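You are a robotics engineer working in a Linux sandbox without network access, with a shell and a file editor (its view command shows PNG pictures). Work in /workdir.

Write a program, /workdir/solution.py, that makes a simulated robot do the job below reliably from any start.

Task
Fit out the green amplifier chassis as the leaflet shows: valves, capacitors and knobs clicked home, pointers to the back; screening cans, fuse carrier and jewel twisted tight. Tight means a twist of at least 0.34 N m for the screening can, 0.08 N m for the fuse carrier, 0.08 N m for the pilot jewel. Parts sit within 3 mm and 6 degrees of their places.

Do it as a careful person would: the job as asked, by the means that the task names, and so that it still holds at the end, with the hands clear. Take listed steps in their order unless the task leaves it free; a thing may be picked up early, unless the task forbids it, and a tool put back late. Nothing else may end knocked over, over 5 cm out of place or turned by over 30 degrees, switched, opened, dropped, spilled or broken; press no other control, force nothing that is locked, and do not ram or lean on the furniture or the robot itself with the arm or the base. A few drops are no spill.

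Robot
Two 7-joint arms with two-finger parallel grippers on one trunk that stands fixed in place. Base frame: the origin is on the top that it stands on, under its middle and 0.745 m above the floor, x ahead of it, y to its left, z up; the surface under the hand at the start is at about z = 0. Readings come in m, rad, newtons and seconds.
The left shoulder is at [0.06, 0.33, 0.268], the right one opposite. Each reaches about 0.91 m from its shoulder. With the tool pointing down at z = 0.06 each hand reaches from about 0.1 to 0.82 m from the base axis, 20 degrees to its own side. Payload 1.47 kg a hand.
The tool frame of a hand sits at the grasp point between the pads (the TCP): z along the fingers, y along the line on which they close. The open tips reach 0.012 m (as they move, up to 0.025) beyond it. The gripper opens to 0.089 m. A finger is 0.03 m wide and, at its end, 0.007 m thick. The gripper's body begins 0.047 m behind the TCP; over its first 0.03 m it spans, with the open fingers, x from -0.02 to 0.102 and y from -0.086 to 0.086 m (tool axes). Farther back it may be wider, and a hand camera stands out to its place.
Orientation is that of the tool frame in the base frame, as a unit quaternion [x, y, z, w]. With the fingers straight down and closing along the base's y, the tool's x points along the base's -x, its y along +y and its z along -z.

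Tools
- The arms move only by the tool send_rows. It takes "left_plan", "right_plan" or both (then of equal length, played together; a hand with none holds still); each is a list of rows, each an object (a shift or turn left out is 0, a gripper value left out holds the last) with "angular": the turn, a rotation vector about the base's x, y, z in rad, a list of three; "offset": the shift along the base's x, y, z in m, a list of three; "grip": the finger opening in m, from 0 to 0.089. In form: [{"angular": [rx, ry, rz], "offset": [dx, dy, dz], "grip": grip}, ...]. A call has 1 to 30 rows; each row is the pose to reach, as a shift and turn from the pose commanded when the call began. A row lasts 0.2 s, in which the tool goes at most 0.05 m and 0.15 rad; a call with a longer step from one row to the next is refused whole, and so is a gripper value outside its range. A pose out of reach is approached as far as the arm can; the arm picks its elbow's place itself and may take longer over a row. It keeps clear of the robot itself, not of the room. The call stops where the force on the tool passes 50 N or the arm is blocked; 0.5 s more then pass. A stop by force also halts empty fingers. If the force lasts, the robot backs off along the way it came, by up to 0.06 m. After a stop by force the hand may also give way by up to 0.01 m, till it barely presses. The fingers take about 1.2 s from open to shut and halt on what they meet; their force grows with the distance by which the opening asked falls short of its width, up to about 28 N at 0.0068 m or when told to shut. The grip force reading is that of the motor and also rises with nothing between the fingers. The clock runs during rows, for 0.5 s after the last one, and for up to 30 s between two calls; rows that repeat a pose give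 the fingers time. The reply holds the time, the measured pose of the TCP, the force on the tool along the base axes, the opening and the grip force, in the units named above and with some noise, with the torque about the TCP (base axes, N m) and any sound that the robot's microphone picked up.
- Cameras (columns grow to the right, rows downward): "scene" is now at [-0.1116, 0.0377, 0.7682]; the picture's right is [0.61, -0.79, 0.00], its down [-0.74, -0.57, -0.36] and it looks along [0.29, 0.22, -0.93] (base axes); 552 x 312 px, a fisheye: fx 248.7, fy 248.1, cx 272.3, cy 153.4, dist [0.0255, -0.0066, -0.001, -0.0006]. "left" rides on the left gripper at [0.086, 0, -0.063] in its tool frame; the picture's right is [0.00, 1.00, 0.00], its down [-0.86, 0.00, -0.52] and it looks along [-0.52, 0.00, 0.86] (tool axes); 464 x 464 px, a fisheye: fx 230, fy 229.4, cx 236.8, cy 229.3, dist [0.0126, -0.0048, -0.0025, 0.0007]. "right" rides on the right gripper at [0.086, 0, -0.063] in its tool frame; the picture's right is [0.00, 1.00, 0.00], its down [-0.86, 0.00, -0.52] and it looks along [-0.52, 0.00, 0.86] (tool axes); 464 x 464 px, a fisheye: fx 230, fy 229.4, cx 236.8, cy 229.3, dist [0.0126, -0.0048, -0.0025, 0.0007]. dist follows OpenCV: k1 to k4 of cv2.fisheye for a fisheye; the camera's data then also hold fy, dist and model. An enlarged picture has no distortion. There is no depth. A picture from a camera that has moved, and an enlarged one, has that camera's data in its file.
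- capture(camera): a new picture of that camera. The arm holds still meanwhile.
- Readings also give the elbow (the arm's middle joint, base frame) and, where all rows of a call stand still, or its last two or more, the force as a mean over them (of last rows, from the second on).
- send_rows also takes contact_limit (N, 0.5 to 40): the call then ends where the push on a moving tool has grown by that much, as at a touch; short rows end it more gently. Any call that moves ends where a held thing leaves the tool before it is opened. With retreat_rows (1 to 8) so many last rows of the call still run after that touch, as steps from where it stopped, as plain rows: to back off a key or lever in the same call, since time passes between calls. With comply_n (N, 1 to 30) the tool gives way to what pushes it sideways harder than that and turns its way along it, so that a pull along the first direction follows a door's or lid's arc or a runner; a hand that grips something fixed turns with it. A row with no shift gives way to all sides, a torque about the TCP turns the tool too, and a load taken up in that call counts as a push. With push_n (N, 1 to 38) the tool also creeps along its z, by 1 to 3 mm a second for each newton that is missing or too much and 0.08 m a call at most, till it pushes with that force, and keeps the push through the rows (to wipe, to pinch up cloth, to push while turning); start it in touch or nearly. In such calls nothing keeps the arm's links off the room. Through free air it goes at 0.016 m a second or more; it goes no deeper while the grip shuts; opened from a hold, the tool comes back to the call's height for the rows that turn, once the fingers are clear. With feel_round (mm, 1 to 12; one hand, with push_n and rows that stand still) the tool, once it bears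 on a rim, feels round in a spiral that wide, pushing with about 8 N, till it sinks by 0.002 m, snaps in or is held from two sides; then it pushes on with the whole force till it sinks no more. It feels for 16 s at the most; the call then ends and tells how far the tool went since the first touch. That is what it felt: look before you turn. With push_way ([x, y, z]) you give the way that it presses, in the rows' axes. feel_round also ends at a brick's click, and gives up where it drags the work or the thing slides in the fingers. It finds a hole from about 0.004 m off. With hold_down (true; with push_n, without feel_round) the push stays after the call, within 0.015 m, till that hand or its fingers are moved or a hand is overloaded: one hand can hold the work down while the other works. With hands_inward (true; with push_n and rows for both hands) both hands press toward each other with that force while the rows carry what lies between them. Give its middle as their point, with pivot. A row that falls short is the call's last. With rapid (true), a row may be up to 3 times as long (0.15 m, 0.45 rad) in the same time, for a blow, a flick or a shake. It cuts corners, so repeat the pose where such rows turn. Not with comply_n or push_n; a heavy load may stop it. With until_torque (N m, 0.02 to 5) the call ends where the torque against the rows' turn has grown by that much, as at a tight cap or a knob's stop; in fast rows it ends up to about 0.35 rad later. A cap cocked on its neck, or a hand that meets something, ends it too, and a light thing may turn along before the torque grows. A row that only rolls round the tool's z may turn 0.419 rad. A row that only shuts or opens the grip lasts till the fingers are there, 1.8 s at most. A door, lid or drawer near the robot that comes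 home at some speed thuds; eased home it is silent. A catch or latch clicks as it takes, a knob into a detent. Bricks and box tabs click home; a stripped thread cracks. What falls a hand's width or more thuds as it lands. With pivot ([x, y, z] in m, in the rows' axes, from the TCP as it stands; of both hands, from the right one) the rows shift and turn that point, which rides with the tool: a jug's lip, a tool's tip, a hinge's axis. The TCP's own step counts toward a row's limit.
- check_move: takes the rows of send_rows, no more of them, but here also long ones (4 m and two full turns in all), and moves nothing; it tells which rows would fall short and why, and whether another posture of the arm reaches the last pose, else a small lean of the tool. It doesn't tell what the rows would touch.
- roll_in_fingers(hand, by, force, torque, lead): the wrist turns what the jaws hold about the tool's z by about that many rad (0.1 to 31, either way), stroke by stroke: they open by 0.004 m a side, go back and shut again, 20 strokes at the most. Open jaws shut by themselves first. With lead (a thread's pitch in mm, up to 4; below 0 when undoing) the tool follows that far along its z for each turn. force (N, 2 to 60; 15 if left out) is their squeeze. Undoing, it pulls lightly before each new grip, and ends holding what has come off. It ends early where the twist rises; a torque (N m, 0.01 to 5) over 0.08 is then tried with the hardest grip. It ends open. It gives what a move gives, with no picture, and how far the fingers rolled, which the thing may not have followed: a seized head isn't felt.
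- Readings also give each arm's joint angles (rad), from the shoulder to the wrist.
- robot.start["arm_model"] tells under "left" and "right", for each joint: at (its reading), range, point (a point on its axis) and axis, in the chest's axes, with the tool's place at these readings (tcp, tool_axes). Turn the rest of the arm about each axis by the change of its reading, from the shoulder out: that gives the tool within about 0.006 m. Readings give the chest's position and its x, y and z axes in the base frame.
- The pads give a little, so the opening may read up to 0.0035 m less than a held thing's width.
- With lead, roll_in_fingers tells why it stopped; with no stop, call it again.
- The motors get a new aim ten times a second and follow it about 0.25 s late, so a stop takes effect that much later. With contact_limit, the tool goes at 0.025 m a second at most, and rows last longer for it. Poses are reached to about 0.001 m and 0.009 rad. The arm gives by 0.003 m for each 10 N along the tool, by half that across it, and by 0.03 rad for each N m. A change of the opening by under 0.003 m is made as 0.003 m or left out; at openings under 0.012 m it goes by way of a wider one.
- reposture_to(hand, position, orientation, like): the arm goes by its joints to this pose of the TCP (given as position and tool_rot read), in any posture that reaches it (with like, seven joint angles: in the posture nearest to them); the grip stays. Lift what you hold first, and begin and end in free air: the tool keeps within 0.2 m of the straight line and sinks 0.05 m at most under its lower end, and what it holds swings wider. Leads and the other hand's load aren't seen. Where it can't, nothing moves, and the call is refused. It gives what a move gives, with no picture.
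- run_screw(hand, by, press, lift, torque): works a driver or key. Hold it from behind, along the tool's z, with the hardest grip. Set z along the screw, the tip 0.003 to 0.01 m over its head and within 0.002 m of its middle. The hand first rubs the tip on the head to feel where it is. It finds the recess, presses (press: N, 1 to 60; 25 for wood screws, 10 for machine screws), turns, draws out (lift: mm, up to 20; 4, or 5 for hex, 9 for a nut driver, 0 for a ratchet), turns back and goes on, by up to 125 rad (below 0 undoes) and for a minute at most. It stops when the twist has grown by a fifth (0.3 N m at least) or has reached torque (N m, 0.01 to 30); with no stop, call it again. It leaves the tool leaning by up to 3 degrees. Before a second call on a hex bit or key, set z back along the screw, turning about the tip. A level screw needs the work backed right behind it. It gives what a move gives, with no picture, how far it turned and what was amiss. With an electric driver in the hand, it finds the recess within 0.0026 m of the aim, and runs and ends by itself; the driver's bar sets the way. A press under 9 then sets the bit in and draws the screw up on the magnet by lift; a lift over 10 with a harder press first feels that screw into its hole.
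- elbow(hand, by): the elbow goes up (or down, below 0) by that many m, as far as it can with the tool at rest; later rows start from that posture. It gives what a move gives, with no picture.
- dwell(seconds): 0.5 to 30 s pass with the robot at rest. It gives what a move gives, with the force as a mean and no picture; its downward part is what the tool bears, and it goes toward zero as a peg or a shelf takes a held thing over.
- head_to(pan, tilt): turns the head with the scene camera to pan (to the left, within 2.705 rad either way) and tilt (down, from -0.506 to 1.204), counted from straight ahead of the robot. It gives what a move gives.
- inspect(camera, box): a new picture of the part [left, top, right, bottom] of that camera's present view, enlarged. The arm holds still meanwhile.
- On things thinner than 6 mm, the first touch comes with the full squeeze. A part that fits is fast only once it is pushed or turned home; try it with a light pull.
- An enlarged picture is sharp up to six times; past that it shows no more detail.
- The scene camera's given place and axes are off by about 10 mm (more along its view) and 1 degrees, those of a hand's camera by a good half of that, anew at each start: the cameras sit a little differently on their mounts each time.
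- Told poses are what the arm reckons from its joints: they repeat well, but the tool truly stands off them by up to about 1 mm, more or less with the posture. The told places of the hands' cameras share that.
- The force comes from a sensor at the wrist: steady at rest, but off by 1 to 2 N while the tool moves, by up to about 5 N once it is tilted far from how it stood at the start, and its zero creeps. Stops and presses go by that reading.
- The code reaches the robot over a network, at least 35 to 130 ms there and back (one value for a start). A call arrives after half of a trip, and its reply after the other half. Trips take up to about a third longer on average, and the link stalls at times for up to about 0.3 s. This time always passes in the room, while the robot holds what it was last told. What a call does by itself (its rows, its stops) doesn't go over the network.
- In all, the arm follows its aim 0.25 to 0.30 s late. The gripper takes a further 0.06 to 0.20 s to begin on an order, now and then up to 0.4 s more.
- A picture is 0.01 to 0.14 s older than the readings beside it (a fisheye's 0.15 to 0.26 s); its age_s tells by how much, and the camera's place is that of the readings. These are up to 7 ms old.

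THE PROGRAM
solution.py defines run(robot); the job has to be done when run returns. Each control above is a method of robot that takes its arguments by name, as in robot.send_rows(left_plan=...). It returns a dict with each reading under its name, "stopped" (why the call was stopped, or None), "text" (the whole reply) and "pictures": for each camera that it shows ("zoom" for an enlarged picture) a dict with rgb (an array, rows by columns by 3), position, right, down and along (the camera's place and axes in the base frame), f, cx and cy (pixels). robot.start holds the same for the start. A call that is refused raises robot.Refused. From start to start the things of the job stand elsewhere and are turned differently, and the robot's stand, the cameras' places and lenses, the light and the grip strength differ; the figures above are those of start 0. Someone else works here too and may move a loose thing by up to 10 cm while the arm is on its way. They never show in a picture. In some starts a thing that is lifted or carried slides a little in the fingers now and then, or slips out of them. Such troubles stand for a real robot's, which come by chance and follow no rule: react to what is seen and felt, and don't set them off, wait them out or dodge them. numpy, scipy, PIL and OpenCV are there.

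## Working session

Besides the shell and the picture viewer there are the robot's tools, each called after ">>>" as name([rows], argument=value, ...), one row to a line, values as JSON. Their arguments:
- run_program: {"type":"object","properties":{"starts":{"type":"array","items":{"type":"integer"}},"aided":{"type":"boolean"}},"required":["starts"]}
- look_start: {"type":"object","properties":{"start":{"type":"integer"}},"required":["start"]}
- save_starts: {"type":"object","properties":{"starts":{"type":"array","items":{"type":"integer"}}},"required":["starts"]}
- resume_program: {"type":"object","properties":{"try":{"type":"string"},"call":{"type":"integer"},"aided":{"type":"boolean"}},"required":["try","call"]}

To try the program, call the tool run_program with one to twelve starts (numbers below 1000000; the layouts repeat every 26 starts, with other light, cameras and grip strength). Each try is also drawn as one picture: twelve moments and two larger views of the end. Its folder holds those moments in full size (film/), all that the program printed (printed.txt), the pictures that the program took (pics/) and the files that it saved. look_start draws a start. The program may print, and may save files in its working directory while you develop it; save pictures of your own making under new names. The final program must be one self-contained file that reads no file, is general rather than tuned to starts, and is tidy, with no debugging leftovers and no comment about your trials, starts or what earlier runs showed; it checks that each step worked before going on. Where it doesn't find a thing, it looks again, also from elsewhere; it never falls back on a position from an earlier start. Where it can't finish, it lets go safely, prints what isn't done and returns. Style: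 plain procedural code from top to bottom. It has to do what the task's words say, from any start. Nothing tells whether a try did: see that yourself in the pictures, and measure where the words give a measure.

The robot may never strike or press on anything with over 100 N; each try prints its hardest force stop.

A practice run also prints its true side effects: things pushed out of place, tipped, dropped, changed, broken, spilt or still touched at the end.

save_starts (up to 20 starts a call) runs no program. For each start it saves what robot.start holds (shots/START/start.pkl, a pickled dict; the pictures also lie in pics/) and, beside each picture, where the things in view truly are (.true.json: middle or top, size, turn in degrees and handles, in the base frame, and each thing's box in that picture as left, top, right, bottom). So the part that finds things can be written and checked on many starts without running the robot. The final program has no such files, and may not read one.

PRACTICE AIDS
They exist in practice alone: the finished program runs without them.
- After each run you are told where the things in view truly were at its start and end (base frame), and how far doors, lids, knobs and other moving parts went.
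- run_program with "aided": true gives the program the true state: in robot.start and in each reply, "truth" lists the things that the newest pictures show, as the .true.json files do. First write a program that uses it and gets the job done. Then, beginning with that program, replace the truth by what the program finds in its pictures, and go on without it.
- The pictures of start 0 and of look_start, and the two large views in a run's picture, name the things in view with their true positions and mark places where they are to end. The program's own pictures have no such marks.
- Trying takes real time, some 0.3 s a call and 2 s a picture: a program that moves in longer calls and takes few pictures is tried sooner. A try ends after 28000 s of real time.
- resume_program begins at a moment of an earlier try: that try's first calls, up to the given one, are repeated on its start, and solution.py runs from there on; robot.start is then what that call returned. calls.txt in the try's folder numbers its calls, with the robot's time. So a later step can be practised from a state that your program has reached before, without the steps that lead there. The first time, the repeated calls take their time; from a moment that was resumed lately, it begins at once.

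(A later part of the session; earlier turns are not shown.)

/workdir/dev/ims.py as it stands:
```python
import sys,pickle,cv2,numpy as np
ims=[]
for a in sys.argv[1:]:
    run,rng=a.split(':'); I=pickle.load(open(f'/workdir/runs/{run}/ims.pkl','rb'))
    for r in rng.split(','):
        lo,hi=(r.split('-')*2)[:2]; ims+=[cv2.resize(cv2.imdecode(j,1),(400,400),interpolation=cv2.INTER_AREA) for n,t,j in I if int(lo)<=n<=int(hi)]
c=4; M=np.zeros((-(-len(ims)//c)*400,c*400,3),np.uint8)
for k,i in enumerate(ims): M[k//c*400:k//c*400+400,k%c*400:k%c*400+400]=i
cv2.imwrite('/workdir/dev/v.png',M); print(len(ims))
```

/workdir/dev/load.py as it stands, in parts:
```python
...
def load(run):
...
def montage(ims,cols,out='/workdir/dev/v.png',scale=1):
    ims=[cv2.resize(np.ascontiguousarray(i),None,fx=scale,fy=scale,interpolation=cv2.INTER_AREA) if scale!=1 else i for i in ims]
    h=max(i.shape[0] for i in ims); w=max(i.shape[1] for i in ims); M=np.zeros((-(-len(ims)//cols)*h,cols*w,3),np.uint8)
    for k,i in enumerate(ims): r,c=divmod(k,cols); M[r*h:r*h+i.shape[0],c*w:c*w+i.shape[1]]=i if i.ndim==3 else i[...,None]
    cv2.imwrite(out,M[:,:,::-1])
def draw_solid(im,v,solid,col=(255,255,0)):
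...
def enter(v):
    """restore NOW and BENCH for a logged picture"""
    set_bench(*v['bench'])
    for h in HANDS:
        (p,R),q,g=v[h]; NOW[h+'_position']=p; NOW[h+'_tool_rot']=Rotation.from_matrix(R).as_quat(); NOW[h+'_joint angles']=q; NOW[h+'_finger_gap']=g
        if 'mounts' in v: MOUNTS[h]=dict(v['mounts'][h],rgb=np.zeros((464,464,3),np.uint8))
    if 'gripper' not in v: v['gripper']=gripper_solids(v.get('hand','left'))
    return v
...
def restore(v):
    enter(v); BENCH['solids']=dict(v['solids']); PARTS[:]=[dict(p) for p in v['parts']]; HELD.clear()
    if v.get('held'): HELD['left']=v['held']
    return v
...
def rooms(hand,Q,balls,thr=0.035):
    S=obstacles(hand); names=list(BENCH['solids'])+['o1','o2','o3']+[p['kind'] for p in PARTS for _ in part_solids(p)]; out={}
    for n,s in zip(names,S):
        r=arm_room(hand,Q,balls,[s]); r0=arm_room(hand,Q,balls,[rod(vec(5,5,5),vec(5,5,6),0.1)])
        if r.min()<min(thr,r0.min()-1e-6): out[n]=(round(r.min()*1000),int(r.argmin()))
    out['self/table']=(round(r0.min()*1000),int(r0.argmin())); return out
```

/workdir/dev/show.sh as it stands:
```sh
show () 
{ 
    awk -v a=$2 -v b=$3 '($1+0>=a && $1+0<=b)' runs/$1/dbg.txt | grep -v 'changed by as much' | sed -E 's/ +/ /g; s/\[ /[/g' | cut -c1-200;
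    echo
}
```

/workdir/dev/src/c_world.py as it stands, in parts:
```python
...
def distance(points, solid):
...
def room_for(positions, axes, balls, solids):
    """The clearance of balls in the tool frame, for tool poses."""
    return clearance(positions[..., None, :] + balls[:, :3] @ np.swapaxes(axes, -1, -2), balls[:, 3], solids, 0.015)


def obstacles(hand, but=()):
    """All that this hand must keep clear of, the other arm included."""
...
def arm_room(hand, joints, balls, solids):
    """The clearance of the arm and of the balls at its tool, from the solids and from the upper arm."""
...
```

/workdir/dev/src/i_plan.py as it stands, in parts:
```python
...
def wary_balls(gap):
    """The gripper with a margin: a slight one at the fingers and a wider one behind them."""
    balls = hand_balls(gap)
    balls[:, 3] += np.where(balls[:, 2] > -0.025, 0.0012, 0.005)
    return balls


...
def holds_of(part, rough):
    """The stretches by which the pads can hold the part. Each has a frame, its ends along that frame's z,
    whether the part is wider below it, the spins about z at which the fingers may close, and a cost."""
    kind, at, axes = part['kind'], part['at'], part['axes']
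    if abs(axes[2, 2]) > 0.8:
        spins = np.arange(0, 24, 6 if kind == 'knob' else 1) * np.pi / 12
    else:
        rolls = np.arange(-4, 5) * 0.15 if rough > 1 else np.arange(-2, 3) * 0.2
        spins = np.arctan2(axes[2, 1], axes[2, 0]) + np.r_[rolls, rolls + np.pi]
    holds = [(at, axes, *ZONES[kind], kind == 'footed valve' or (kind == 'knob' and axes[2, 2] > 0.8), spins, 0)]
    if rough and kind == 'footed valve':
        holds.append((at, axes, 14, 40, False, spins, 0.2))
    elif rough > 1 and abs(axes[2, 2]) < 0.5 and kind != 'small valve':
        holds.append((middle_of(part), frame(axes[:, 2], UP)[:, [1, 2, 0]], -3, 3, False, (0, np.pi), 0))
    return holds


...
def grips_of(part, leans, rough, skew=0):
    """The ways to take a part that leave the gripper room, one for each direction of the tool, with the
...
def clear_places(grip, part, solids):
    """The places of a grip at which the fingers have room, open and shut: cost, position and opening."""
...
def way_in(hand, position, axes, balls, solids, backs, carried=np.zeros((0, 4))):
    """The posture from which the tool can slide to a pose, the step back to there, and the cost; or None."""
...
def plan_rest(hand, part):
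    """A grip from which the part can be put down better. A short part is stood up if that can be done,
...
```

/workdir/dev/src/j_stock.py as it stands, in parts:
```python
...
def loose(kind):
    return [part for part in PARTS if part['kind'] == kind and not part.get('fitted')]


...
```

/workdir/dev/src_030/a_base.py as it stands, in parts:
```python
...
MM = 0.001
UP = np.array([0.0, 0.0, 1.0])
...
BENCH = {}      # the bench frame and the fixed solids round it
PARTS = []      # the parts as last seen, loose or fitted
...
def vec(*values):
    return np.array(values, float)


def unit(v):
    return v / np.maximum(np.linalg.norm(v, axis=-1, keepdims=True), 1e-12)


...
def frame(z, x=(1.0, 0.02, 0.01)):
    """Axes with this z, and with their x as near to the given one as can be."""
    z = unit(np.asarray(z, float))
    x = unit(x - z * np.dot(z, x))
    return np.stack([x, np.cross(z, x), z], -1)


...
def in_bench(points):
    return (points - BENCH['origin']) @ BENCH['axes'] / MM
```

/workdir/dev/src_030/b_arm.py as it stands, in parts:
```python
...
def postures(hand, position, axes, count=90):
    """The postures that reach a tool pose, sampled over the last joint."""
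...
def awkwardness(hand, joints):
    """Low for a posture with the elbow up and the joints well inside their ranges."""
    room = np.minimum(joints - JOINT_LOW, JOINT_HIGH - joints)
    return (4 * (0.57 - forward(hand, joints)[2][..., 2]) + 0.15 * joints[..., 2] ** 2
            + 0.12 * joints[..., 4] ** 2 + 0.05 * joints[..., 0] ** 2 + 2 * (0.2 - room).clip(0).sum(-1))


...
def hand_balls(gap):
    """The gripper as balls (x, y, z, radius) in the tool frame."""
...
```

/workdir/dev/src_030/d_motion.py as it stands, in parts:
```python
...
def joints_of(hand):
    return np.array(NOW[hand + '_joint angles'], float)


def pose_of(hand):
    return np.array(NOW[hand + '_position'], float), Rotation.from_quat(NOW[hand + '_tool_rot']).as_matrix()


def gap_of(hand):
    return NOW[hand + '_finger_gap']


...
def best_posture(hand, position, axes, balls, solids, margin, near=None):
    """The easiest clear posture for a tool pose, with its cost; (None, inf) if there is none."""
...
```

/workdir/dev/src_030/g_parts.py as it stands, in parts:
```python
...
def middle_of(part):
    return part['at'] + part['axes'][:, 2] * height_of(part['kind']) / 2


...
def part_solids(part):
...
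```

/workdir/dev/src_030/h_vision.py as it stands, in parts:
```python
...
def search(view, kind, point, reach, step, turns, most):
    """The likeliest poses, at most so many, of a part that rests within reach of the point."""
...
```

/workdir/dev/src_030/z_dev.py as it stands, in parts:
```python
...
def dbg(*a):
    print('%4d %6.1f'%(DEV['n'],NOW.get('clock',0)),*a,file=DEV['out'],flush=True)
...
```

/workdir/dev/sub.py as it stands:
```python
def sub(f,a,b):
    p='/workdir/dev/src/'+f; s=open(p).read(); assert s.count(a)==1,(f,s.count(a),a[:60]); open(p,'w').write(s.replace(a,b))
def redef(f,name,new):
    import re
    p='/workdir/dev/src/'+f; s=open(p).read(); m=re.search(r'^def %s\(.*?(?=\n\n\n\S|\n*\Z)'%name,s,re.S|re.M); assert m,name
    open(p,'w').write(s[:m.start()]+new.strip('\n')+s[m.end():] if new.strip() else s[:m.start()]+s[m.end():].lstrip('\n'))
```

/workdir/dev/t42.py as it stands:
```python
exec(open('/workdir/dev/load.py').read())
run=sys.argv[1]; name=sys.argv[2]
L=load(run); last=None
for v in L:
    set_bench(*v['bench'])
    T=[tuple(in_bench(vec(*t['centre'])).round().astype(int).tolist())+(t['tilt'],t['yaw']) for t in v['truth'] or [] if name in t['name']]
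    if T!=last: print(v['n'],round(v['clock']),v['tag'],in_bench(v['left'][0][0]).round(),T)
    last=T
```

```bash
cd /workdir; cut -c1-150 dev/mock_a.txt; . dev/show.sh; show 031_start49 215 300 | cut -c1-170 | head -24; python3 dev/odd.py 031 | grep -v '^tw' | grep -v 'stroke turned' | cut -c1-200; python3 dev/t42.py 031_start29 screening | cut -c1-200 | head -5; show 031_start29 630 860 | cut -c1-170 | head -50
```

```text
0 0 None 16s 96 r|knF7|knF7|knrF0|knrF0|je|fuF60|carF52|carF0|smF0|smF0|smF0|caF0|caF52|carF53|foF52|foF52|foF52
1 1 None 14s 92 |knF0|knF0|knF7|knrrF0|je|fuF60|caF45|carF52|smF0|smF0|smF0|caF60|caF60|carF52|foF45|foF60|foF60
2 0 None 18s 91 |knF0|knF0|knF0|knrF0|je|furF60|caF45|caF52|smF0|smF0|smF0|caF45|caF60|carF52|foF0|foF52short|forF60
3 1 None 15s 89 r|knF0|knF0|knF8|knF0|je|furF60|carF60|carF45|smF0|smF0|smF0|caF52|caF45|caF38|foF0|foF60|foF52
4 0 None 20s 103 r|knF0|knF0|knF0|knF0|je|fuF52|carF60|carF52|smF0|smF0|smF0|caF52|carF45|caF60short<pick failed >rF60|foF45|foF45|forF52
5 1 None 15s 101 r|knF0|knF0|knrF0|knrF0|je|fuF30|caF52|carF52|smF0|smF0|smF0|caF52|caF45|caF45|foF60|foF60|forF60
6 0 None 12s 94 r|knF0|knF0|knF8|knrF0|je|furF60|caF30|carF52|smF0|smF0|smF0|caF53|caF52|caF38|foF52|foF52|forF52
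7 1 None 15s 91 r|knF0|knF0|knF15|knrF0|je|fuF52|caF30|carF52|smF0|smF0|smF0|caF52|carF45|carF45|foF0|foF60|foF45
8 0 None 31s 93 |knF0|knF0|knF22|knrF0|je|fuF45|caF52|carF52|smF0|smF0|smF0|caF0|caF60|caF60|foF52|foF60|foF52
9 1 None 30s 97 r|knF0|knF0|knF0|knrF0|je|fuF60|caF30|carF52|smF0|smF0|smF0|caF0|caF60|caF60|foF60|forF60|forF52
10 0 None 30s 100 r|knF0|knF0|knF8|knrrF0|je|furF60|caF0|caF52|smF0|smF0|smF0|caF52|caF60|carF52|foF0|foF60|forF60
11 1 None 18s 90 r|knF0|knF0|knF0|knF0|je|furF60|caF52|carF37|smF0|smF0|smF0|caF0|caF60|carF60|foF60|foF60|foF38
12 0 None 15s 74 |knF0|knF0|knF0|knF0|je|fuF60|caF0|carF53|smF0|smF0|smF0|caF45|caF52|caF52|foF30|foF60|foF60
13 1 None 21s 102 |knF0|knF0|knF7|knrF0|jeF0|fuF38|caF60|carF37|smF0|smF0|smF0|caF45|caF52|carF0|foF45|foF52|forF60
14 0 None 22s 99 rr|knF0|knF0|knF0|knrF0|je|furF60|caF45|carF37|smF0|smF0|smF0|caF0|caF45|caF60|foF52|foF53|forF45
15 1 None 20s 99 r|knF0|knF7|knrF0|knrF0|je|fuF60|caF52|caF37|smF0|smF0|smF0|caF52|caF45|carF0|foF60|foF52|foF0
16 0 None 15s 82 r|knF0|knF0|knF0|knrF0|je|fuF60|caF60|caF52|smF0|smF0|smF0|caF60|caF52|carF60|foF52|foF45|foF60
17 1 None 22s 94 |knF0|knF8|knF0|knF0|je|furF60|caF0|caF52|smF0|smF0|smF0|caF45|carF0|carF45|foF45|foF60|foF45
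18 0 None 17s 93 r|knF0|knF0|knF0|knF0|je|furF60|caF45|carF52|smF0|smF0|smF0|caF0|caF60|carF45|foF60|foF45|forF52
19 1 None 18s 83 |knF0|knF0|knF0|knF0|je|fuF38|caF52|carF52|smF0|smF0|smF0|caF60|caF52|caF60|foF0|foF60|forF60
20 0 None 27s 99 r|knF0|knF0|knF7|knF0|je|furF38|caF52|carF0|smF0|smF0|smF0|caF45|caF45|caF60|foF60|foF60|forF53
21 1 None 20s 95 r|knF0|knF0|knF0|knF8|je|furF53|caF60|carF38|smF0|smF0|smF0|caF53|carF0|carF52|foF45|foF45|foF0
22 0 None 17s 94 r|knF0|knF0|knF0|knF7|je|furF60|caF52|carF45|smF0|smF0|smF0|caF45|caF53|carF45|foF52|foF45|forF60
23 1 None 15s 88 r|knF0|knF0|knF0|knF0|je|fuF45|caF60|carF52|smF0|smF0|smF0|caF0|caF45|carF53|foF0|foF45|foF60
24 0 None 19s 90 |knF0|knF0|knF0|knF7|je|fuF53|carF60|carF52|smF0|smF0|smF0|caF60|caF45|caF45|foF52|foF60|forF60
25 1 None 18s 94 r|knF0|knF0|knF8|knrF0|je|fuF52|caF45|carF53|smF0|smF0|smF0|caF53|caF52|caF38|foF60|foF52|forF52
 215 274.8 examine 0 knob [81. -160. 19.] sc 2726 col 2.13 sh 0.99 err [0.4 0.9 -3.9] tilt 1/0
 218 279.4 examine 1 knob [81. -160. 23.] sc 5140 col 1.62 sh 0.96 err [0.3 0.9 -0.5] tilt 0/0
 218 279.4 STOCK {'knob': 4, 'jewel': 1, 'fuse': 1, 'capacitor': 2, 'small valve': 3, 'can': 3, 'footed valve': 3} unsure [] cpu 114
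 218 279.4 push plan can [-61. 150. 15.] [50. 1. 0.] [[1.0, 0.0, 0.0], [0.0, -1.0, 0.0], [0.0, 0.0, -1.0]]
 224 305.1 pushed [54. 1. 0.] [-0.1, -0.1, -0.3]
 229 310.1 examine 0 can [-12. 152. 17.] sc 6678 col 2.27 sh 0.81 err [1.3 1.1 3.4] tilt 90/90 vote 0.0
 232 314.1 examine 1 can [-11. 152. 15.] sc 11934 col 1.99 sh 0.87 err [0.9 0.7 0.5] tilt 90/90 vote 2.2
 232 314.1 STEP knob (128, -62) ref 0 cpu 222
 232 314.1 fit plan [379. -24. 23.] cost 0.2 lean 8
 237 351.6 before knob [380. -25. 23.] sc 3125 col 2.81 sh 0.92 err [-0.5 -0.2 -0.5] tilt 0/0 shift [-0.6 -0.2 -0. ]
 239 356.8 gripped 13.2 of 12.8 [-0.2, 0.0, -0.1] off [0.03 -0.13 0.07]
 244 362.2 in hand knob [128. -61. 106.] sc 1084 col 0.27 sh 0.90 err [1.1 0.1 -0.7] tilt 1/1 | moved [1.1 0.1 -0.4] rot [0.2 -0.4 0.1] was sh 0.90 err [-0.1 0. -0.3] til
 246 366.1 press 6 at [127.6 -61.5 66.2] [-2.0, 0.5, 6.3] 
 247 368.3 press 6 at [127.9 -61.5 66.2] [-0.2, 0.6, 6.9] 
 248 370.6 press 14 at [127.9 -61.4 66.1] [0.0, -0.3, 12.6] 
 249 372.9 press 26 at [127.8 -61.9 65.1] [-5.8, 4.9, 26.5] heard: snap
 251 375.6 STEP knob (80, -62) ref 0 cpu 224
 251 375.6 fit plan [214. 2. 23.] cost 0.0 lean 0
 257 384.9 before knob [214. 2. 23.] sc 3243 col 2.80 sh 0.95 err [0.9 -0.3 -0.5] tilt 0/0 shift [0.5 0.2 -0. ]
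 259 390.2 gripped 0.0 of 12.8 [0.0, 0.0, -0.1] off [0.26 -0.43 0.06]
 260 391.7 pick failed [0.26 -0.33 -0.04] [-0.1, -0.3, -0.1]
 264 395.8 examine 0 knob [213. 1. 23.] sc -2142 col -3.00 sh 0.22 err [82.5 -29.3 -0.5] tilt 0/0
 267 399.8 examine 1 knob [212. 1. 23.] sc -4682 col -3.00 sh 0.19 err [83.4 -28.4 -0.5] tilt 0/0
 267 399.8 not there: knob [214. 2. 23.]
== 031_start29
217 STOCK {'knob': 4, 'jewel': 1, 'fuse': 1, 'capacitor': 2, 'small valve': 3, 'can': 3, 'footed valve': 3} unsure ['capacitor'] cpu 114
357 fuse pick failed [2.26 1.11 6.87] [-0.5, -0.1, 1.0]
425 capa SWING left dq 0.97 err 0.01 [-0.2 -0.2 0 ] stopped (left hand): the held thing left the tool; the commanded po
425 capa travel failed 0 3 [1 0.17 0.34 2.36 -0.09 0.62 -1.34] [1.01 0.17 0.32 2.36 -0.09 0.62 -1.35]
426 capa SLIPPED at [450 34 69]
533 x:can [-122 -269 15] x:can [-138 -241 15] x:can [-125 -231 15]
652 x:can [287 108 27] x:can [197 277 15] x:can [173 215 15]
762 can survey 68 tiles; leaflet True
772 can NO PLAN 1 0
772 can FAILED can
803 x:footed valve [-189 -180 23]
== 031_start49
165 x:knob [-271 25 37]
218  push plan can [-61 150 15] [50 1 0] [[1.0, 0.0, 0.0], [0.0, -1.0, 0.0], [0.0, 0.0, -1.0]]
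224  pushed [54 1 0] [-0.1, -0.1, -0.3]
259 gripped 0.0 of 12.8 [0.0, 0.0, -0.1] off [0.26 -0.43 0.06]
260 knob pick failed [0.26 -0.33 -0.04] [-0.1, -0.3, -0.1]
267 x:knob [214 2 23]
643 can NO PLAN 1 0
643 can push plan can [-11 152 15] [-150 -1 0] [[1.0, 0.0, 0.0], [0.0, -1.0, 0.0], [0.0, 0.0, -1.0]]
649 can pushed [-154 -2 -0] [-0.3, 0.1, -0.4]
664 gripped 0.0 of 29.0 [0.3, 2.3, 5.1] off [1.02 1.39 2.61]
665 can pick failed [0.52 1.29 1.91] [-0.2, -0.2, -0.2]
679 can pick failed [-0.2 0.15 27.36] [0.0, -0.3, -0.1]
688 can NO PLAN 1 2
693 can pick failed [-0.33 -0.25 27.71] [-0.5, 0.0, 0.4]
101 62 tile [ 353. -214.  292.] [(46, 152, 15, 90, -76.0), (286, 108, 27, 90, -69.0), (119, -230, 15, 90, -21.0)]
235 287 close [-103. -184.  121.] [(-123, -271, 15, 90, 45.0), (286, 108, 27, 90, -69.0), (119, -230, 15, 90, -21.0)]
250 312 close [128. -62. 127.] [(-56, -276, 15, 90, 42.0), (350, 384, 14, 90, -49.0), (119, -230, 15, 90, -21.0)]
361 572 close [ -40. -219.  118.] [(-53, -277, 15, 90, 41.0), (350, 384, 14, 90, -49.0), (119, -230, 15, 90, -21.0)]
376 595 close [-145.  -77.  120.] [(-57, -277, 15, 90, 41.0), (350, 384, 14, 90, -49.0), (119, -230, 15, 90, -21.0)]
 630 1037.7 twist 0 load 0.02 turned -1.75 tq 0.21 [84.8 -7.7 143.7] -116.0
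 635 1047.2 gripped for the twist 28.8 of 29.6 [0.5, 0.4, 0.0] [0.23 -0.27 0.16 2.57 0.06 0.84 -1.05]
 636 1049.4 STOP send_rows stopped in row 5 (left hand): the torque grew by the amount asked; the commanded pose is now the measured one
 637 1049.4 stroke turned -0.53 -122.0
 639 1050.8 twist 1 load -0.01 turned -1.02 tq 0.21 [83.9 -8.3 146.4] TIGHT -123.0
 641 1053.4 STEP can (131, -8) ref 4 cpu 157
 641 1053.4 fit plan [287. 108. 27.] cost 0.8 lean 45
 646 1062.3 before can [287. 107. 27.] sc -7105 col -2.80 sh 0.19 err [-61. -224.9 -72.4] tilt 90/0 shift [-0.2 0.3 -0. ]
 649 1065.7 examine 0 can [300. 101. 47.] sc -325 col 0.01 sh 0.32 err [-74.3 -229.8 -52.3] tilt 0/0 vote 0.4
 652 1069.5 examine 1 can [299. 103. 47.] sc -5706 col -1.22 sh 0.22 err [-72.5 -230.2 -52.3] tilt 0/0 vote 0.7
 652 1069.5 not there: can [287. 108. 27.]
 662 1077.6 examine 0 can [197. 292. 15.] sc 1220 col 0.50 sh 0.50 err [42.6 173.1 0.6] tilt 90/90 vote 0.0
 665 1083.5 examine 1 can [198. 294. 16.] sc 2078 col 0.49 sh 0.45 err [42.7 171. 2. ] tilt 102/90 vote 0.9
 665 1083.5 not there: can [197. 277. 15.]
 669 1089.1 examine 0 can [168. 212. 15.] sc -5007 col -2.45 sh 0.33 err [6.5 250.3 0.6] tilt 90/90 vote 0.0
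 669 1089.1 not there: can [173. 215. 15.]
 762 1121.9 survey 68 tiles; leaflet True
 765 1151.6 examine 0 can [351. 383. 15.] sc 4317 col 1.03 sh 0.98 err [-1.6 -0.1 0.6] tilt 90/90 vote 0.0
 769 1156.2 examine 1 can [351. 383. 15.] sc 9267 col 1.11 sh 0.97 err [-1.5 -0.1 0.6] tilt 90/90 vote 0.0
 772 1160.7 examine 2 can [351. 384. 15.] sc 14723 col 1.23 sh 0.98 err [-1.4 -0.6 0.5] tilt 90/90 vote 1.9
 772 1160.7 NO PLAN 1 0
 772 1160.7 FAILED can
 772 1160.7 STEP footed valve (-16, -8) ref 4 cpu 194
 772 1160.7 fit plan [-291. -5. 60.] cost -0.7 lean 0
 776 1170.2 before footed valve [-291. -4. 60.] sc 5125 col 1.61 sh 0.95 err [0.8 -1.3 0.1] tilt 0/0 shift [0.4 -0.8 0. ]
 778 1176.0 gripped 31.1 of 30.2 [-0.7, 0.0, -0.1] off [0.23 1.71 1.03]
 784 1183.6 in hand footed valve [-18. -8. 138.] sc 1057 col -0.50 sh 0.92 err [0.1 0.5 -1.5] tilt 1/0 | moved [2.1 0. 0.7] rot [-0.3 0.6 -0. ] was sh 0.79 err [-2. 0.4 -
 786 1187.2 press 6 at [-15.7 -7.9 74.1] [-0.8, -0.6, 4.8] 
 787 1189.3 press 6 at [-15.7 -7.9 73.6] [-1.0, 0.0, 5.4] 
 788 1191.5 press 14 at [-15.7 -7.9 70.4] [-1.6, 0.2, 12.6] 
 789 1193.7 press 26 at [-15.8 -7.7 64.9] [-7.4, 0.2, 24.1] heard: snap
 791 1196.3 STEP footed valve (-71, -8) ref 4 cpu 195
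 791 1196.3 fit plan [-189. -180. 23.] cost 0.3 lean 53
 797 1205.2 before footed valve [-189. -179. 23.] sc -8249 col -2.69 sh 0.21 err [80.1 0.2 7.2] tilt 100/91 shift [-0.1 -1. 0. ]
 800 1207.9 examine 0 footed valve [-191. -182. 23.] sc -7935 col -2.67 sh 0.25 err [80.1 3.9 6.7] tilt 98/91
 803 1211.8 examine 1 footed valve [-192. -187. 23.] sc -14446 col -2.79 sh 0.27 err [77. 8. 7.3] tilt 98/91
 803 1211.8 not there: footed valve [-189. -180. 23.]
 813 1220.0 examine 0 footed valve [-132. -236. 21.] sc 9592 col 2.50 sh 0.97 err [0. 0.1 4.6] tilt 89/91
 816 1223.6 examine 1 footed valve [-131. -236. 16.] sc 17560 col 2.54 sh 0.95 err [-0. -0.6 0.2] tilt 91/91
 816 1223.6 fit plan [-131. -236. 16.] cost 0.1 lean 45
 819 1228.7 before footed valve [-131. -236. 16.] sc 9120 col 2.44 sh 0.96 err [-0.4 -0.5 0.2] tilt 91/91 shift [-0.3 0.1 0.1]
 821 1233.7 gripped 30.5 of 30.2 [0.0, 0.6, -0.1] off [0.19 0.23 0.24]
 827 1243.0 in hand footed valve [-69. -7. 137.] sc 1878 col 0.02 sh 0.82 err [-0.8 0. 0.1] tilt 2/2 | moved [-0.1 -0.4 2.7] rot [0. -2.6 -0.1] was sh 0.65 err [-0.7 0.4 
 829 1246.8 press 6 at [-70.9 -8.2 72.9] [-1.1, 0.8, 5.8] 
 830 1249.0 press 6 at [-70.9 -8.2 72.6] [-1.0, 0.8, 6.7] 
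 831 1251.4 press 14 at [-70.6 -8.1 69.2] [0.0, 1.0, 11.5] 
 832 1253.5 press 26 at [-70.3 -7.7 64.3] [-5.1, -0.1, 24.6] heard: snap
 834 1256.1 STEP footed valve (-126, -8) ref 4 cpu 202
 834 1256.1 rest plan footed valve [-493. 97. 16.] cost 3.2 -> [-180. -230. 16.] [-0.4 0.9 0. ]
 840 1264.8 before footed valve [-493. 97. 16.] sc 8847 col 2.36 sh 0.94 err [0.6 -2.2 0.3] tilt 91/91 shift [-0.3 -0.3 0.1]
```

```bash
cd /workdir; cat > dev/t52.py <<'E'
exec(open('/workdir/dev/load.py').read())
run,n=sys.argv[1],int(sys.argv[2]); L=load(run); hand='left'
v=restore([v for v in L if v['n']>n and v['tag']=='close'][0]); 
ref=middle_of([v for v in L if v['n']==n and v['tag']=='close'][0]['part'])
part=min(PARTS,key=lambda p:np.linalg.norm(middle_of(p)-ref))
print(part['kind'],in_bench(middle_of(part)).round(1),(BENCH['axes'].T@part['axes'][:,2]).round(3))
m,ax,h=BENCH['solids']['leaflet']; print('leaflet foot', in_bench(m-ax[:,2]*0.15).round(), np.degrees(np.arctan2(*(BENCH['axes'].T@ax[:,0])[[1,0]])).round(1))
solids=obstacles(hand,[part]); names=list(BENCH['solids'])+['o1','o2','o3']+[p['kind'] for p in PARTS if p is not part for _ in part_solids(p)]
for g in grips_of(part,np.radians(np.arange(-172.5,181,7.5)),2):
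    A=BENCH['axes'].T@g['axes']
    r=room_for(g['positions'],g['axes'],wary_balls(g['width']),solids); k=r.argmax()
    if r[k]<-0.002 or (g['width']<0.05 and r[k]<0): continue
    worst=sorted((float(round(room_for(g['positions'][k],g['axes'],wary_balls(g['width']),[s])*1000,1)),str(n)) for n,s in zip(names,solids))[:2]
    cp=clear_places(g,part,solids); s=''
    if cp:
        c,pos,gap=cp[0]; Q=postures(hand,pos,g['axes']); j,c=best_posture(hand,pos,g['axes'],wary_balls(gap)[:2],solids,0.008,joints_of(hand)); s='posture %.1f n=%d'%(c,len(Q))
        if j is None and len(Q):
            ro=arm_room(hand,Q,wary_balls(gap)[:2],solids); s+=' %s awk %.1f'%(rooms(hand,Q[[ro.argmax()]],wary_balls(gap)[:2],0.012),awkwardness(hand,Q).min())
        along=-0.07*g['axes'][:,2]; backs = [0.07 * unit(UP + unit(along)), along, 0.07 * UP, along * (1, 1, 0.4), 0.045 * UP, along * (0.7, 0.7, 0.3)]
        if j is not None: s+=' way %s'%bool(way_in(hand,pos,g['axes'],wary_balls(gap),solids+part_solids(part),backs))
    print('w %.0f x %s z %s best %.1f'%(g['width']*1000,A[:,0].round(1),A[:,2].round(2),r[k]*1000),in_bench(g['positions'][k]).round(),worst,len(cp),s)
t=time.time(); print(bool(plan_rest(hand,part)),time.time()-t)
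E
OMP_NUM_THREADS=1 python3 dev/t52.py 031_start49 232 | cut -c1-230; OMP_NUM_THREADS=1 python3 dev/t52.py 031_start29 772 | cut -c1-230; . dev/show.sh; show 031_start49 643 730 | cut -c1-170
```

```text
can [-11.3 151.9  14.5] [-1.    -0.009  0.   ]
leaflet foot [-16. 163.   0.] 0.0
w 70 x [-0.   0.9  0.4] z [-0.    0.38 -0.92] best -0.8 [-11. 151.  33.] [(-0.8, 'leaflet'), (1.2, '(-36, 52)')] 0 
w 70 x [ 0. -1. -0.] z [-0.  0. -1.] best -0.3 [-11. 152.  32.] [(-0.3, 'leaflet'), (3.7, '(-36, 52)')] 0 
False 6.108703374862671
can [351.1 383.9  14.5] [ 0.998 -0.07  -0.   ]
leaflet foot [ -1. 183.  -0.] -0.5
w 70 x [0.  0.5 0.9] z [ 0.06  0.86 -0.5 ] best -0.4 [350. 371.  25.] [(-0.4, 'back wall'), (1.2, 'leaflet prop')] 0 
w 70 x [-0.1 -0.9 -0.5] z [ 0.04  0.5  -0.87] best -1.2 [350. 366.  24.] [(-1.2, "('left', 'column')"), (-1.2, "('left', 'foot')")] 0 
w 70 x [-0.1 -0.8 -0.6] z [ 0.04  0.61 -0.79] best -0.3 [350. 371.  26.] [(-0.3, 'back wall'), (1.2, "('left', 'column')")] 0 
False 2.0674195289611816
 643 1166.5 STEP can (131, -8) ref 12 cpu 258
 643 1166.5 NO PLAN 1 0
 643 1166.5 push plan can [-11. 152. 15.] [-150. -1. 0.] [[1.0, 0.0, 0.0], [0.0, -1.0, 0.0], [0.0, 0.0, -1.0]]
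 649 1207.5 pushed [-154. -2. -0.] [-0.3, 0.1, -0.4]
 655 1214.5 examine 0 can [-162. 150. 19.] sc 7034 col 2.28 sh 0.86 err [1. 1.2 5.2] tilt 89/90 vote 0.0
 658 1218.8 examine 1 can [-161. 150. 15.] sc 13231 col 2.21 sh 0.93 err [0.1 0.3 0.6] tilt 90/90 vote 2.4
 658 1218.8 rest plan can [-161. 150. 15.] cost 4.2 -> [280. 50. 47.] [0. -0. 1.]
 662 1230.3 before can [-161. 151. 15.] sc 6507 col 2.15 sh 0.85 err [1.2 -0.8 0.6] tilt 90/90 shift [1.1 -1.2 0. ]
 664 1236.2 gripped 0.0 of 29.0 [0.3, 2.3, 5.1] off [1.02 1.39 2.61]
 665 1238.3 pick failed [0.52 1.29 1.91] [-0.2, -0.2, -0.2]
 669 1243.3 examine 0 can [-145. 141. 23.] sc 6991 col 2.18 sh 0.84 err [2.1 2. 9.4] tilt 95/90 vote 0.0
 673 1248.3 examine 1 can [-143. 141. 15.] sc 13939 col 2.35 sh 0.95 err [0. 0. 0.6] tilt 90/90 vote 1.6
 673 1248.3 rest plan can [-143. 141. 15.] cost 3.7 -> [340. 70. 47.] [0. -0. 1.]
 678 1259.8 before can [-142. 141. 15.] sc 7129 col 2.41 sh 0.91 err [-0.4 0.3 0.6] tilt 90/90 shift [-0.5 0.3 0. ]
 679 1262.9 pick failed [-0.2 0.15 27.36] [0.0, -0.3, -0.1]
 684 1268.4 examine 0 can [-144. 141. 21.] sc 7521 col 2.45 sh 0.86 err [0.4 1.1 6.8] tilt 93/90 vote 0.0
 688 1273.4 examine 1 can [-143. 141. 15.] sc 14313 col 2.45 sh 0.94 err [-0.1 0.3 0.6] tilt 90/90 vote 1.6
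 688 1273.4 NO PLAN 1 2
 688 1273.4 rest plan can [-143. 141. 15.] cost 3.7 -> [340. 70. 47.] [-0. 0. 1.]
 692 1287.8 before can [-142. 141. 15.] sc 7142 col 2.41 sh 0.91 err [-0.6 0.3 0.6] tilt 90/90 shift [-0.4 -0. 0. ]
 693 1291.0 pick failed [-0.33 -0.25 27.71] [-0.5, 0.0, 0.4]
 698 1296.2 examine 0 can [-143. 141. 21.] sc 7322 col 2.36 sh 0.86 err [0.4 0.8 7.1] tilt 93/90 vote 0.0
 702 1301.1 examine 1 can [-142. 141. 15.] sc 14085 col 2.41 sh 0.94 err [-0.4 0. 0.6] tilt 90/90 vote 1.8
 702 1301.1 rest plan can [-142. 141. 15.] cost 4.1 -> [340. 70. 47.] [-0. 0. 1.]
 707 1312.0 before can [-142. 142. 15.] sc 4398 col 1.41 sh 0.92 err [0.1 -0.2 0.6] tilt 90/90 shift [0.4 -0.2 0. ]
 709 1317.5 gripped 29.3 of 29.2 [-0.2, 0.0, 0.0] off [-0.07 0.92 -0.45]
 716 1329.5 put down [-0.66 0.05 0.66] [0.0, 0.2, 0.3]
 721 1334.6 examine 0 can [340. 67. 47.] sc 2571 col 1.29 sh 1.00 err [0.1 0.6 -0.3] tilt 0/0 vote 4.0
 725 1343.2 examine 1 can [340. 68. 47.] sc 6604 col 1.15 sh 0.91 err [0.6 0.2 -0.3] tilt 0/0 vote 6.9
 725 1343.2 fit plan [340. 68. 47.] cost -0.4 lean 0
 729 1351.1 before can [340. 68. 47.] sc 5147 col 1.74 sh 0.97 err [0.1 -0.3 -0.2] tilt 0/0 shift [-0.4 -0.5 0. ]
```

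```bash
cd /workdir; cat > dev/t53.py <<'E'
exec(open('/workdir/dev/load.py').read())
L=load('031_start49'); hand='left'
for n,off in ((662,(1,1.4,2.6)),(678,(-0.2,0.15,27.4)),(692,(-0.3,-0.25,27.7)),(707,(0,0,0))):
    v=restore([v for v in L if v['n']==n and v['tag']=='close'][0]); part=min(PARTS,key=lambda p:np.linalg.norm(middle_of(p)-middle_of(v['part'])))
    p,R=pose_of(hand); print(n,'start',in_bench(p).round(),'gap',gap_of(hand),(BENCH['axes'].T@R).T.round(2).tolist())
    S=obstacles(hand); names=list(BENCH['solids'])+['o1','o2','o3']+[q['kind'] for q in PARTS for _ in part_solids(q)]; B=hand_balls(gap_of(hand))
    for d in (0.045,0.07):
        q=p-d*UP+vec(*off)*MM; C=q+B[:,:3]@R.T; out=[]
        for nm,s in zip(names,S):
            r=distance(C,s)-B[:,3]
            if r.min()<0.012: out.append('%s %.1f ball %s'%(nm,r.min()*1000,(B[r.argmin()]*1000).round().astype(int).tolist()))
        print('   ',in_bench(q).round(),out)
E
OMP_NUM_THREADS=1 python3 dev/t53.py | cut -c1-260; python3 dev/ims.py 031_start49:662,669,678,684,692,707
```

```text
662 start [-219.  122.  103.] gap 0.0569 [[0.54, 0.47, 0.7], [0.53, -0.84, 0.15], [0.65, 0.29, -0.7]]
    [-221.  122.   61.] []
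    [-221.  122.   36.] ['board 2.7 ball [-15, 28, 21, 0]', 'rack -1.7 ball [-12, 32, 14, 4]', 'leaflet 10.2 ball [15, -34, 21, 0]']
678 start [-178.  130.  109.] gap 0.0668 [[0.6, 0.38, 0.7], [0.4, -0.9, 0.15], [0.69, 0.19, -0.7]]
    [-178.  130.   91.] ['transformer 9.3 ball [-4, 39, 5, 6]']
    [-178.  130.   66.] ['chassis 4.3 ball [-4, 39, 5, 6]', 'transformer 9.3 ball [-4, 39, 5, 6]']
692 start [-178.  129.  109.] gap 0.0668 [[0.6, 0.39, 0.7], [0.41, -0.9, 0.15], [0.69, 0.19, -0.7]]
    [-177.  129.   91.] ['transformer 8.8 ball [-4, 39, 5, 6]']
    [-177.  129.   66.] ['chassis 4.1 ball [-4, 39, 5, 6]', 'transformer 8.8 ball [-4, 39, 5, 6]']
707 start [-181.  139.  108.] gap 0.0348 [[-0.76, 0.28, -0.58], [0.12, 0.95, 0.29], [0.63, 0.15, -0.76]]
    [-181.  139.   63.] ['can 7.5 ball [15, -17, 24, 0]']
    [-181.  139.   38.] ['board 1.8 ball [12, -21, 17, 4]', 'leaflet 1.2 ball [15, 23, 24, 0]', 'can 2.4 ball [5, -17, 24, 0]']
6
```

View /workdir/dev/v.png

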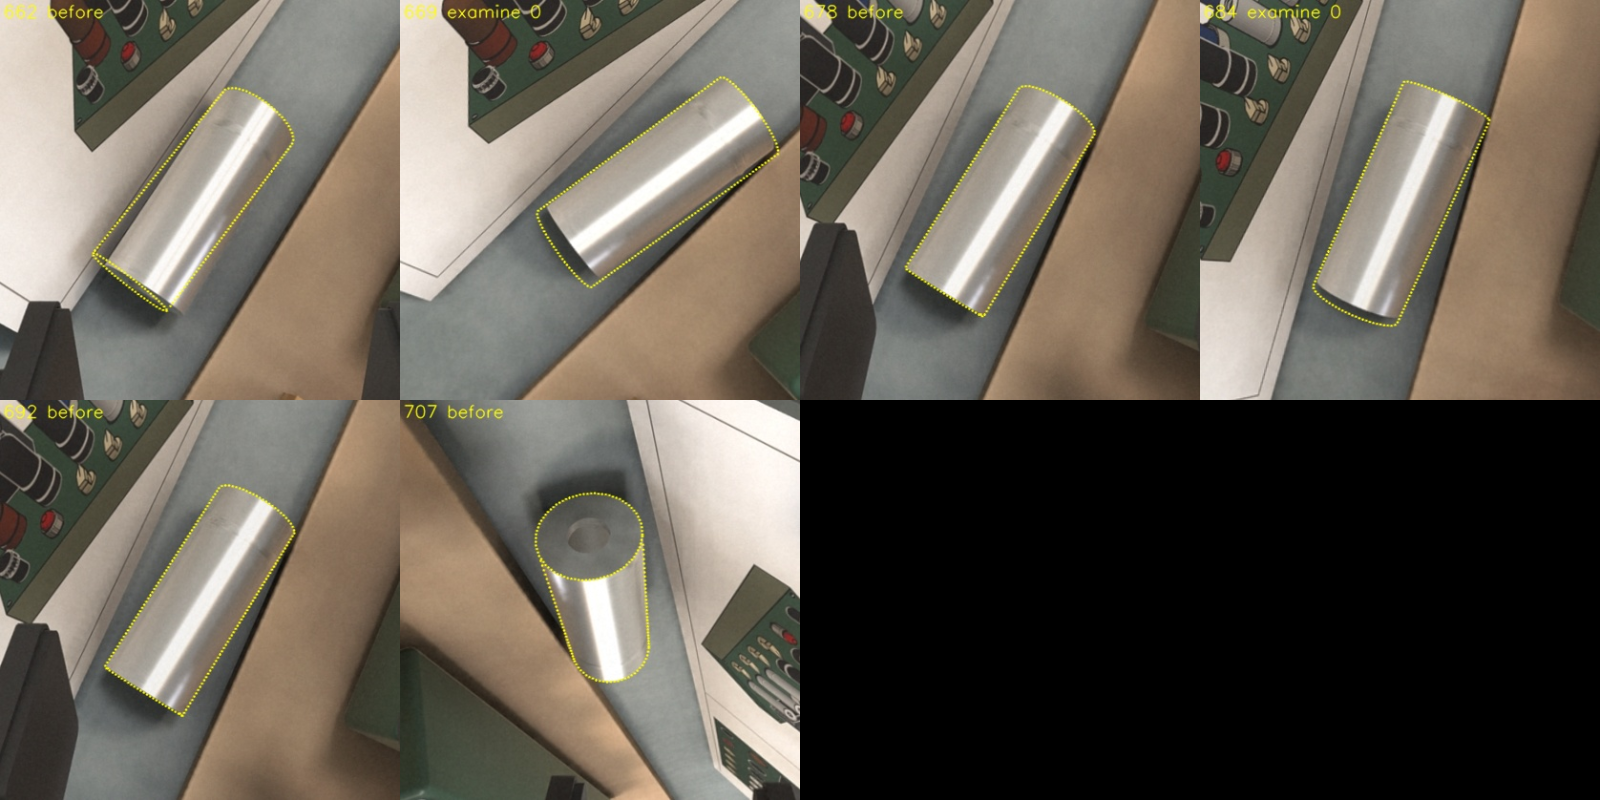

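```bash
cd /workdir; python3 - <<'E'
exec(open('/workdir/dev/sub.py').read())
sub('i_plan.py',"""        holds.append((middle_of(part), frame(axes[:, 2], UP)[:, [1, 2, 0]], -3, 3, False, (0, np.pi), 0))
""","""        ends = frame(axes[:, 2], UP)[:, [1, 2, 0]]
        holds += [(middle_of(part) + aside * MM * ends[:, 0], ends, -3, 3, False, (0, np.pi), 0.05 * abs(aside))
                  for aside in ((0, 7, -7) if kind in ('can', 'capacitor') else (0,))]
""")
E
OMP_NUM_THREADS=1 python3 dev/t52.py 031_start49 232 | cut -c1-230; OMP_NUM_THREADS=1 python3 dev/t52.py 031_start29 772 | cut -c1-230;  OMP_NUM_THREADS=1 python3 dev/t49.py | cut -c1-200 | tail -8
```

```text
can [-11.3 151.9  14.5] [-1.    -0.009  0.   ]
leaflet foot [-16. 163.   0.] 0.0
w 70 x [-0.   0.9  0.4] z [-0.    0.38 -0.92] best -0.8 [-11. 151.  33.] [(-0.8, 'leaflet'), (1.2, '(-36, 52)')] 0 
w 70 x [ 0. -1. -0.] z [-0.  0. -1.] best -0.3 [-11. 152.  32.] [(-0.3, 'leaflet'), (3.7, '(-36, 52)')] 0 
w 70 x [-0.   0.9  0.4] z [-0.    0.38 -0.92] best -1.9 [-11. 155.  31.] [(-1.9, 'leaflet'), (0.4, '(-36, 52)')] 0 
w 70 x [-0.   0.9  0.4] z [-0.    0.38 -0.92] best 2.4 [-11. 147.  35.] [(2.4, '(-36, 52)'), (3.5, '(19, 52)')] 3 posture 0.1 n=95 way True
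w 70 x [-0.   1.   0.3] z [-0.    0.26 -0.97] best 1.0 [-11. 133.  29.] [(1.0, 'board'), (1.3, 'leaflet')] 2 posture -0.0 n=81 way True
w 70 x [ 0.  -1.   0.1] z [ 0.   -0.13 -0.99] best 2.3 [-11. 138.  32.] [(2.3, 'leaflet'), (2.4, 'board')] 2 posture 0.3 n=47 way True
w 70 x [ 0. -1. -0.] z [-0.  0. -1.] best 3.4 [-11. 145.  32.] [(3.4, '(-36, 52)'), (4.1, '(19, 52)')] 20 posture 0.2 n=53 way True
True 2.9817190170288086
can [351.1 383.9  14.5] [ 0.998 -0.07  -0.   ]
leaflet foot [ -1. 183.  -0.] -0.5
w 70 x [0.  0.5 0.9] z [ 0.06  0.86 -0.5 ] best -0.4 [350. 371.  25.] [(-0.4, 'back wall'), (1.2, 'leaflet prop')] 0 
w 70 x [-0.1 -0.9 -0.5] z [ 0.04  0.5  -0.87] best -1.2 [350. 366.  24.] [(-1.2, "('left', 'column')"), (-1.2, "('left', 'foot')")] 0 
w 70 x [-0.1 -0.8 -0.6] z [ 0.04  0.61 -0.79] best -0.3 [350. 371.  26.] [(-0.3, 'back wall'), (1.2, "('left', 'column')")] 0 
w 70 x [0.  0.5 0.9] z [ 0.06  0.86 -0.5 ] best 1.4 [350. 364.  27.] [(1.4, 'leaflet prop'), (3.4, "('left', 'column')")] 0 
w 70 x [-0.1 -0.9 -0.5] z [ 0.04  0.5  -0.87] best 0.8 [349. 361.  26.] [(0.8, "('left', 'column')"), (0.8, "('left', 'foot')")] 0 
w 70 x [-0.1 -0.8 -0.6] z [ 0.04  0.61 -0.79] best 2.0 [350. 369.  28.] [(2.0, 'leaflet prop'), (2.2, 'back wall')] 0 
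True 2.146878480911255
0.06 -0.15 (np.float64(2.8), np.float64(0.07), np.float64(0.086), array([ -2., 139.,  30.]), [[-0.14, -0.98, 0.13], [-0.99, 0.14, 0.0], [-0.02, -0.13, -0.99]])
351 382 False 1s (np.float64(2.8), np.float64(0.07), np.float64(0.086), array([353., 367.,  26.]), [[0.08, -0.79, -0.61], [-1.0, -0.1, -0.0], [-0.06, 0.61, -0.79]]) False
351 385 False 1s (np.float64(3.3), np.float64(0.07), np.float64(0.076), array([351., 373.,  26.]), [[-0.0, -0.79, -0.61], [-1.0, 0.0, -0.0], [0.0, 0.61, -0.79]]) False
-400 385 False 1s None False
450 385 False 1s (np.float64(2.8), np.float64(0.07), np.float64(0.086), array([450., 373.,  26.]), [[-0.0, -0.79, -0.61], [-1.0, 0.0, -0.0], [0.0, 0.61, -0.79]]) False
280 385 True 2s None False
-300 385 False 1s None False
-550 385 False 1s None False
```

```bash
cd /workdir; cat > dev/t54.py <<'E'
import re,glob,numpy as np,sys
R=[]
for f in sorted(glob.glob('/workdir/runs/0[23][0146]_*/dbg.txt')):
    if f.split('/')[3][:3] in('020','021'): continue
    lines=open(f).read().splitlines()
    for i,l in enumerate(lines):
        m=re.search(r'rest plan (\D+?) \[(.*?)\] cost (\S+) -> \[(.*?)\] \[(.*?)\]',l)
        if not m: continue
        g=np.array(m[4].split(),float); ax=np.array(m[5].split(),float); put=False; got=None; lost=False
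        for k in lines[i+1:i+30]:
            if 'plan' in k or 'STEP' in k: break
            if 'put down' in k: put=True
            if 'not there' in k: lost=True
            e=re.search(r'examine \d %s \[(.*?)\]'%m[1],k)
            if e and put: got=np.array(e[1].split(),float)
        if put and got is not None and abs(ax[2])<0.5:
            c,s=np.cos(np.radians(135)),np.sin(np.radians(135)); a=np.array([c*ax[0]-s*ax[1],s*ax[0]+c*ax[1]])
            R.append((m[1],np.linalg.norm((got-g)[:2]),g.tolist(),(got-g)[:2].tolist(),a.round(1).tolist(),f.split('/')[3],lost))
for k in sorted({r[0] for r in R}):
    d=np.array([r[1] for r in R if r[0]==k]); print(k,len(d),np.percentile(d,[50,75,90,100]).round())
for r in R:
    if r[1]>10: print(r)
E
python3 dev/t54.py | cut -c1-170
```

```text
can 46 [  2.   2.   4. 358.]
capacitor 33 [1. 1. 2. 6.]
footed valve 19 [2. 3. 4. 4.]
fuse 12 [ 1.  2.  4. 13.]
jewel 3 [0. 0. 1. 1.]
knob 37 [ 4.  4.  5. 24.]
small valve 1 [1. 1. 1. 1.]
('can', np.float64(358.11311062288684), [460.0, 130.0, 15.0], [-358.0, -9.0], [-0.7, -0.7], '026_start40', False)
('knob', np.float64(24.166091947189145), [280.0, 70.0, 30.0], [-10.0, -22.0], [-0.9, 0.4], '026_start42', False)
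('fuse', np.float64(13.0), [280.0, 70.0, 24.0], [0.0, 13.0], [1.0, -0.0], '026_start44', False)
```

```bash
cd /workdir; cat > dev/t55.py <<'E'
exec(open('/workdir/dev/load.py').read())
ims=[]
for run in ('031_start29','030_start28','030_start33','026_start40'):
    L=load(run)
    for v in [v for v in L if v['tag']=='wide'][:2]:
        enter(v); im=v['rgb'].copy(); im=cv2.resize(im,None,fx=1,fy=1)
        for n in ('poster','leaflet prop','leaflet'):
            S=[w for w in L if w['tag']=='close'][0]['solids']
            if n in S: draw_solid(im,v,S[n],(255,255,0) if n!='leaflet' else (0,255,255))
        ims.append(im)
montage(ims,4,scale=0.85)
L=load('031_start29'); hand='left'
v=restore([v for v in L if v['n']>772 and v['tag']=='close'][0]); part=loose('can')[0]; f=plan_rest(hand,part)
print(round(f['cost'],1),round(f['width'],3),round(f['gap'],3),in_bench(f['position']).round(),(BENCH['axes'].T@f['axes']).T.round(2).tolist())
E
OMP_NUM_THREADS=1 python3 dev/t55.py; ls runs/031_start29/pics | grep left | tail -22 | grep png | tr '\n' ' '
```

```text
3.8 0.07 0.089 [356. 365.  26.] [[0.2, -0.84, -0.5], [-0.97, -0.23, 0.0], [-0.11, 0.49, -0.87]]
696_left.png 716_left.png 741_left.png 754_left.png 764_left.png 774_left.png 785_left.png 795_left.png 810_left.png 820_left.png 870_left.png 
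```

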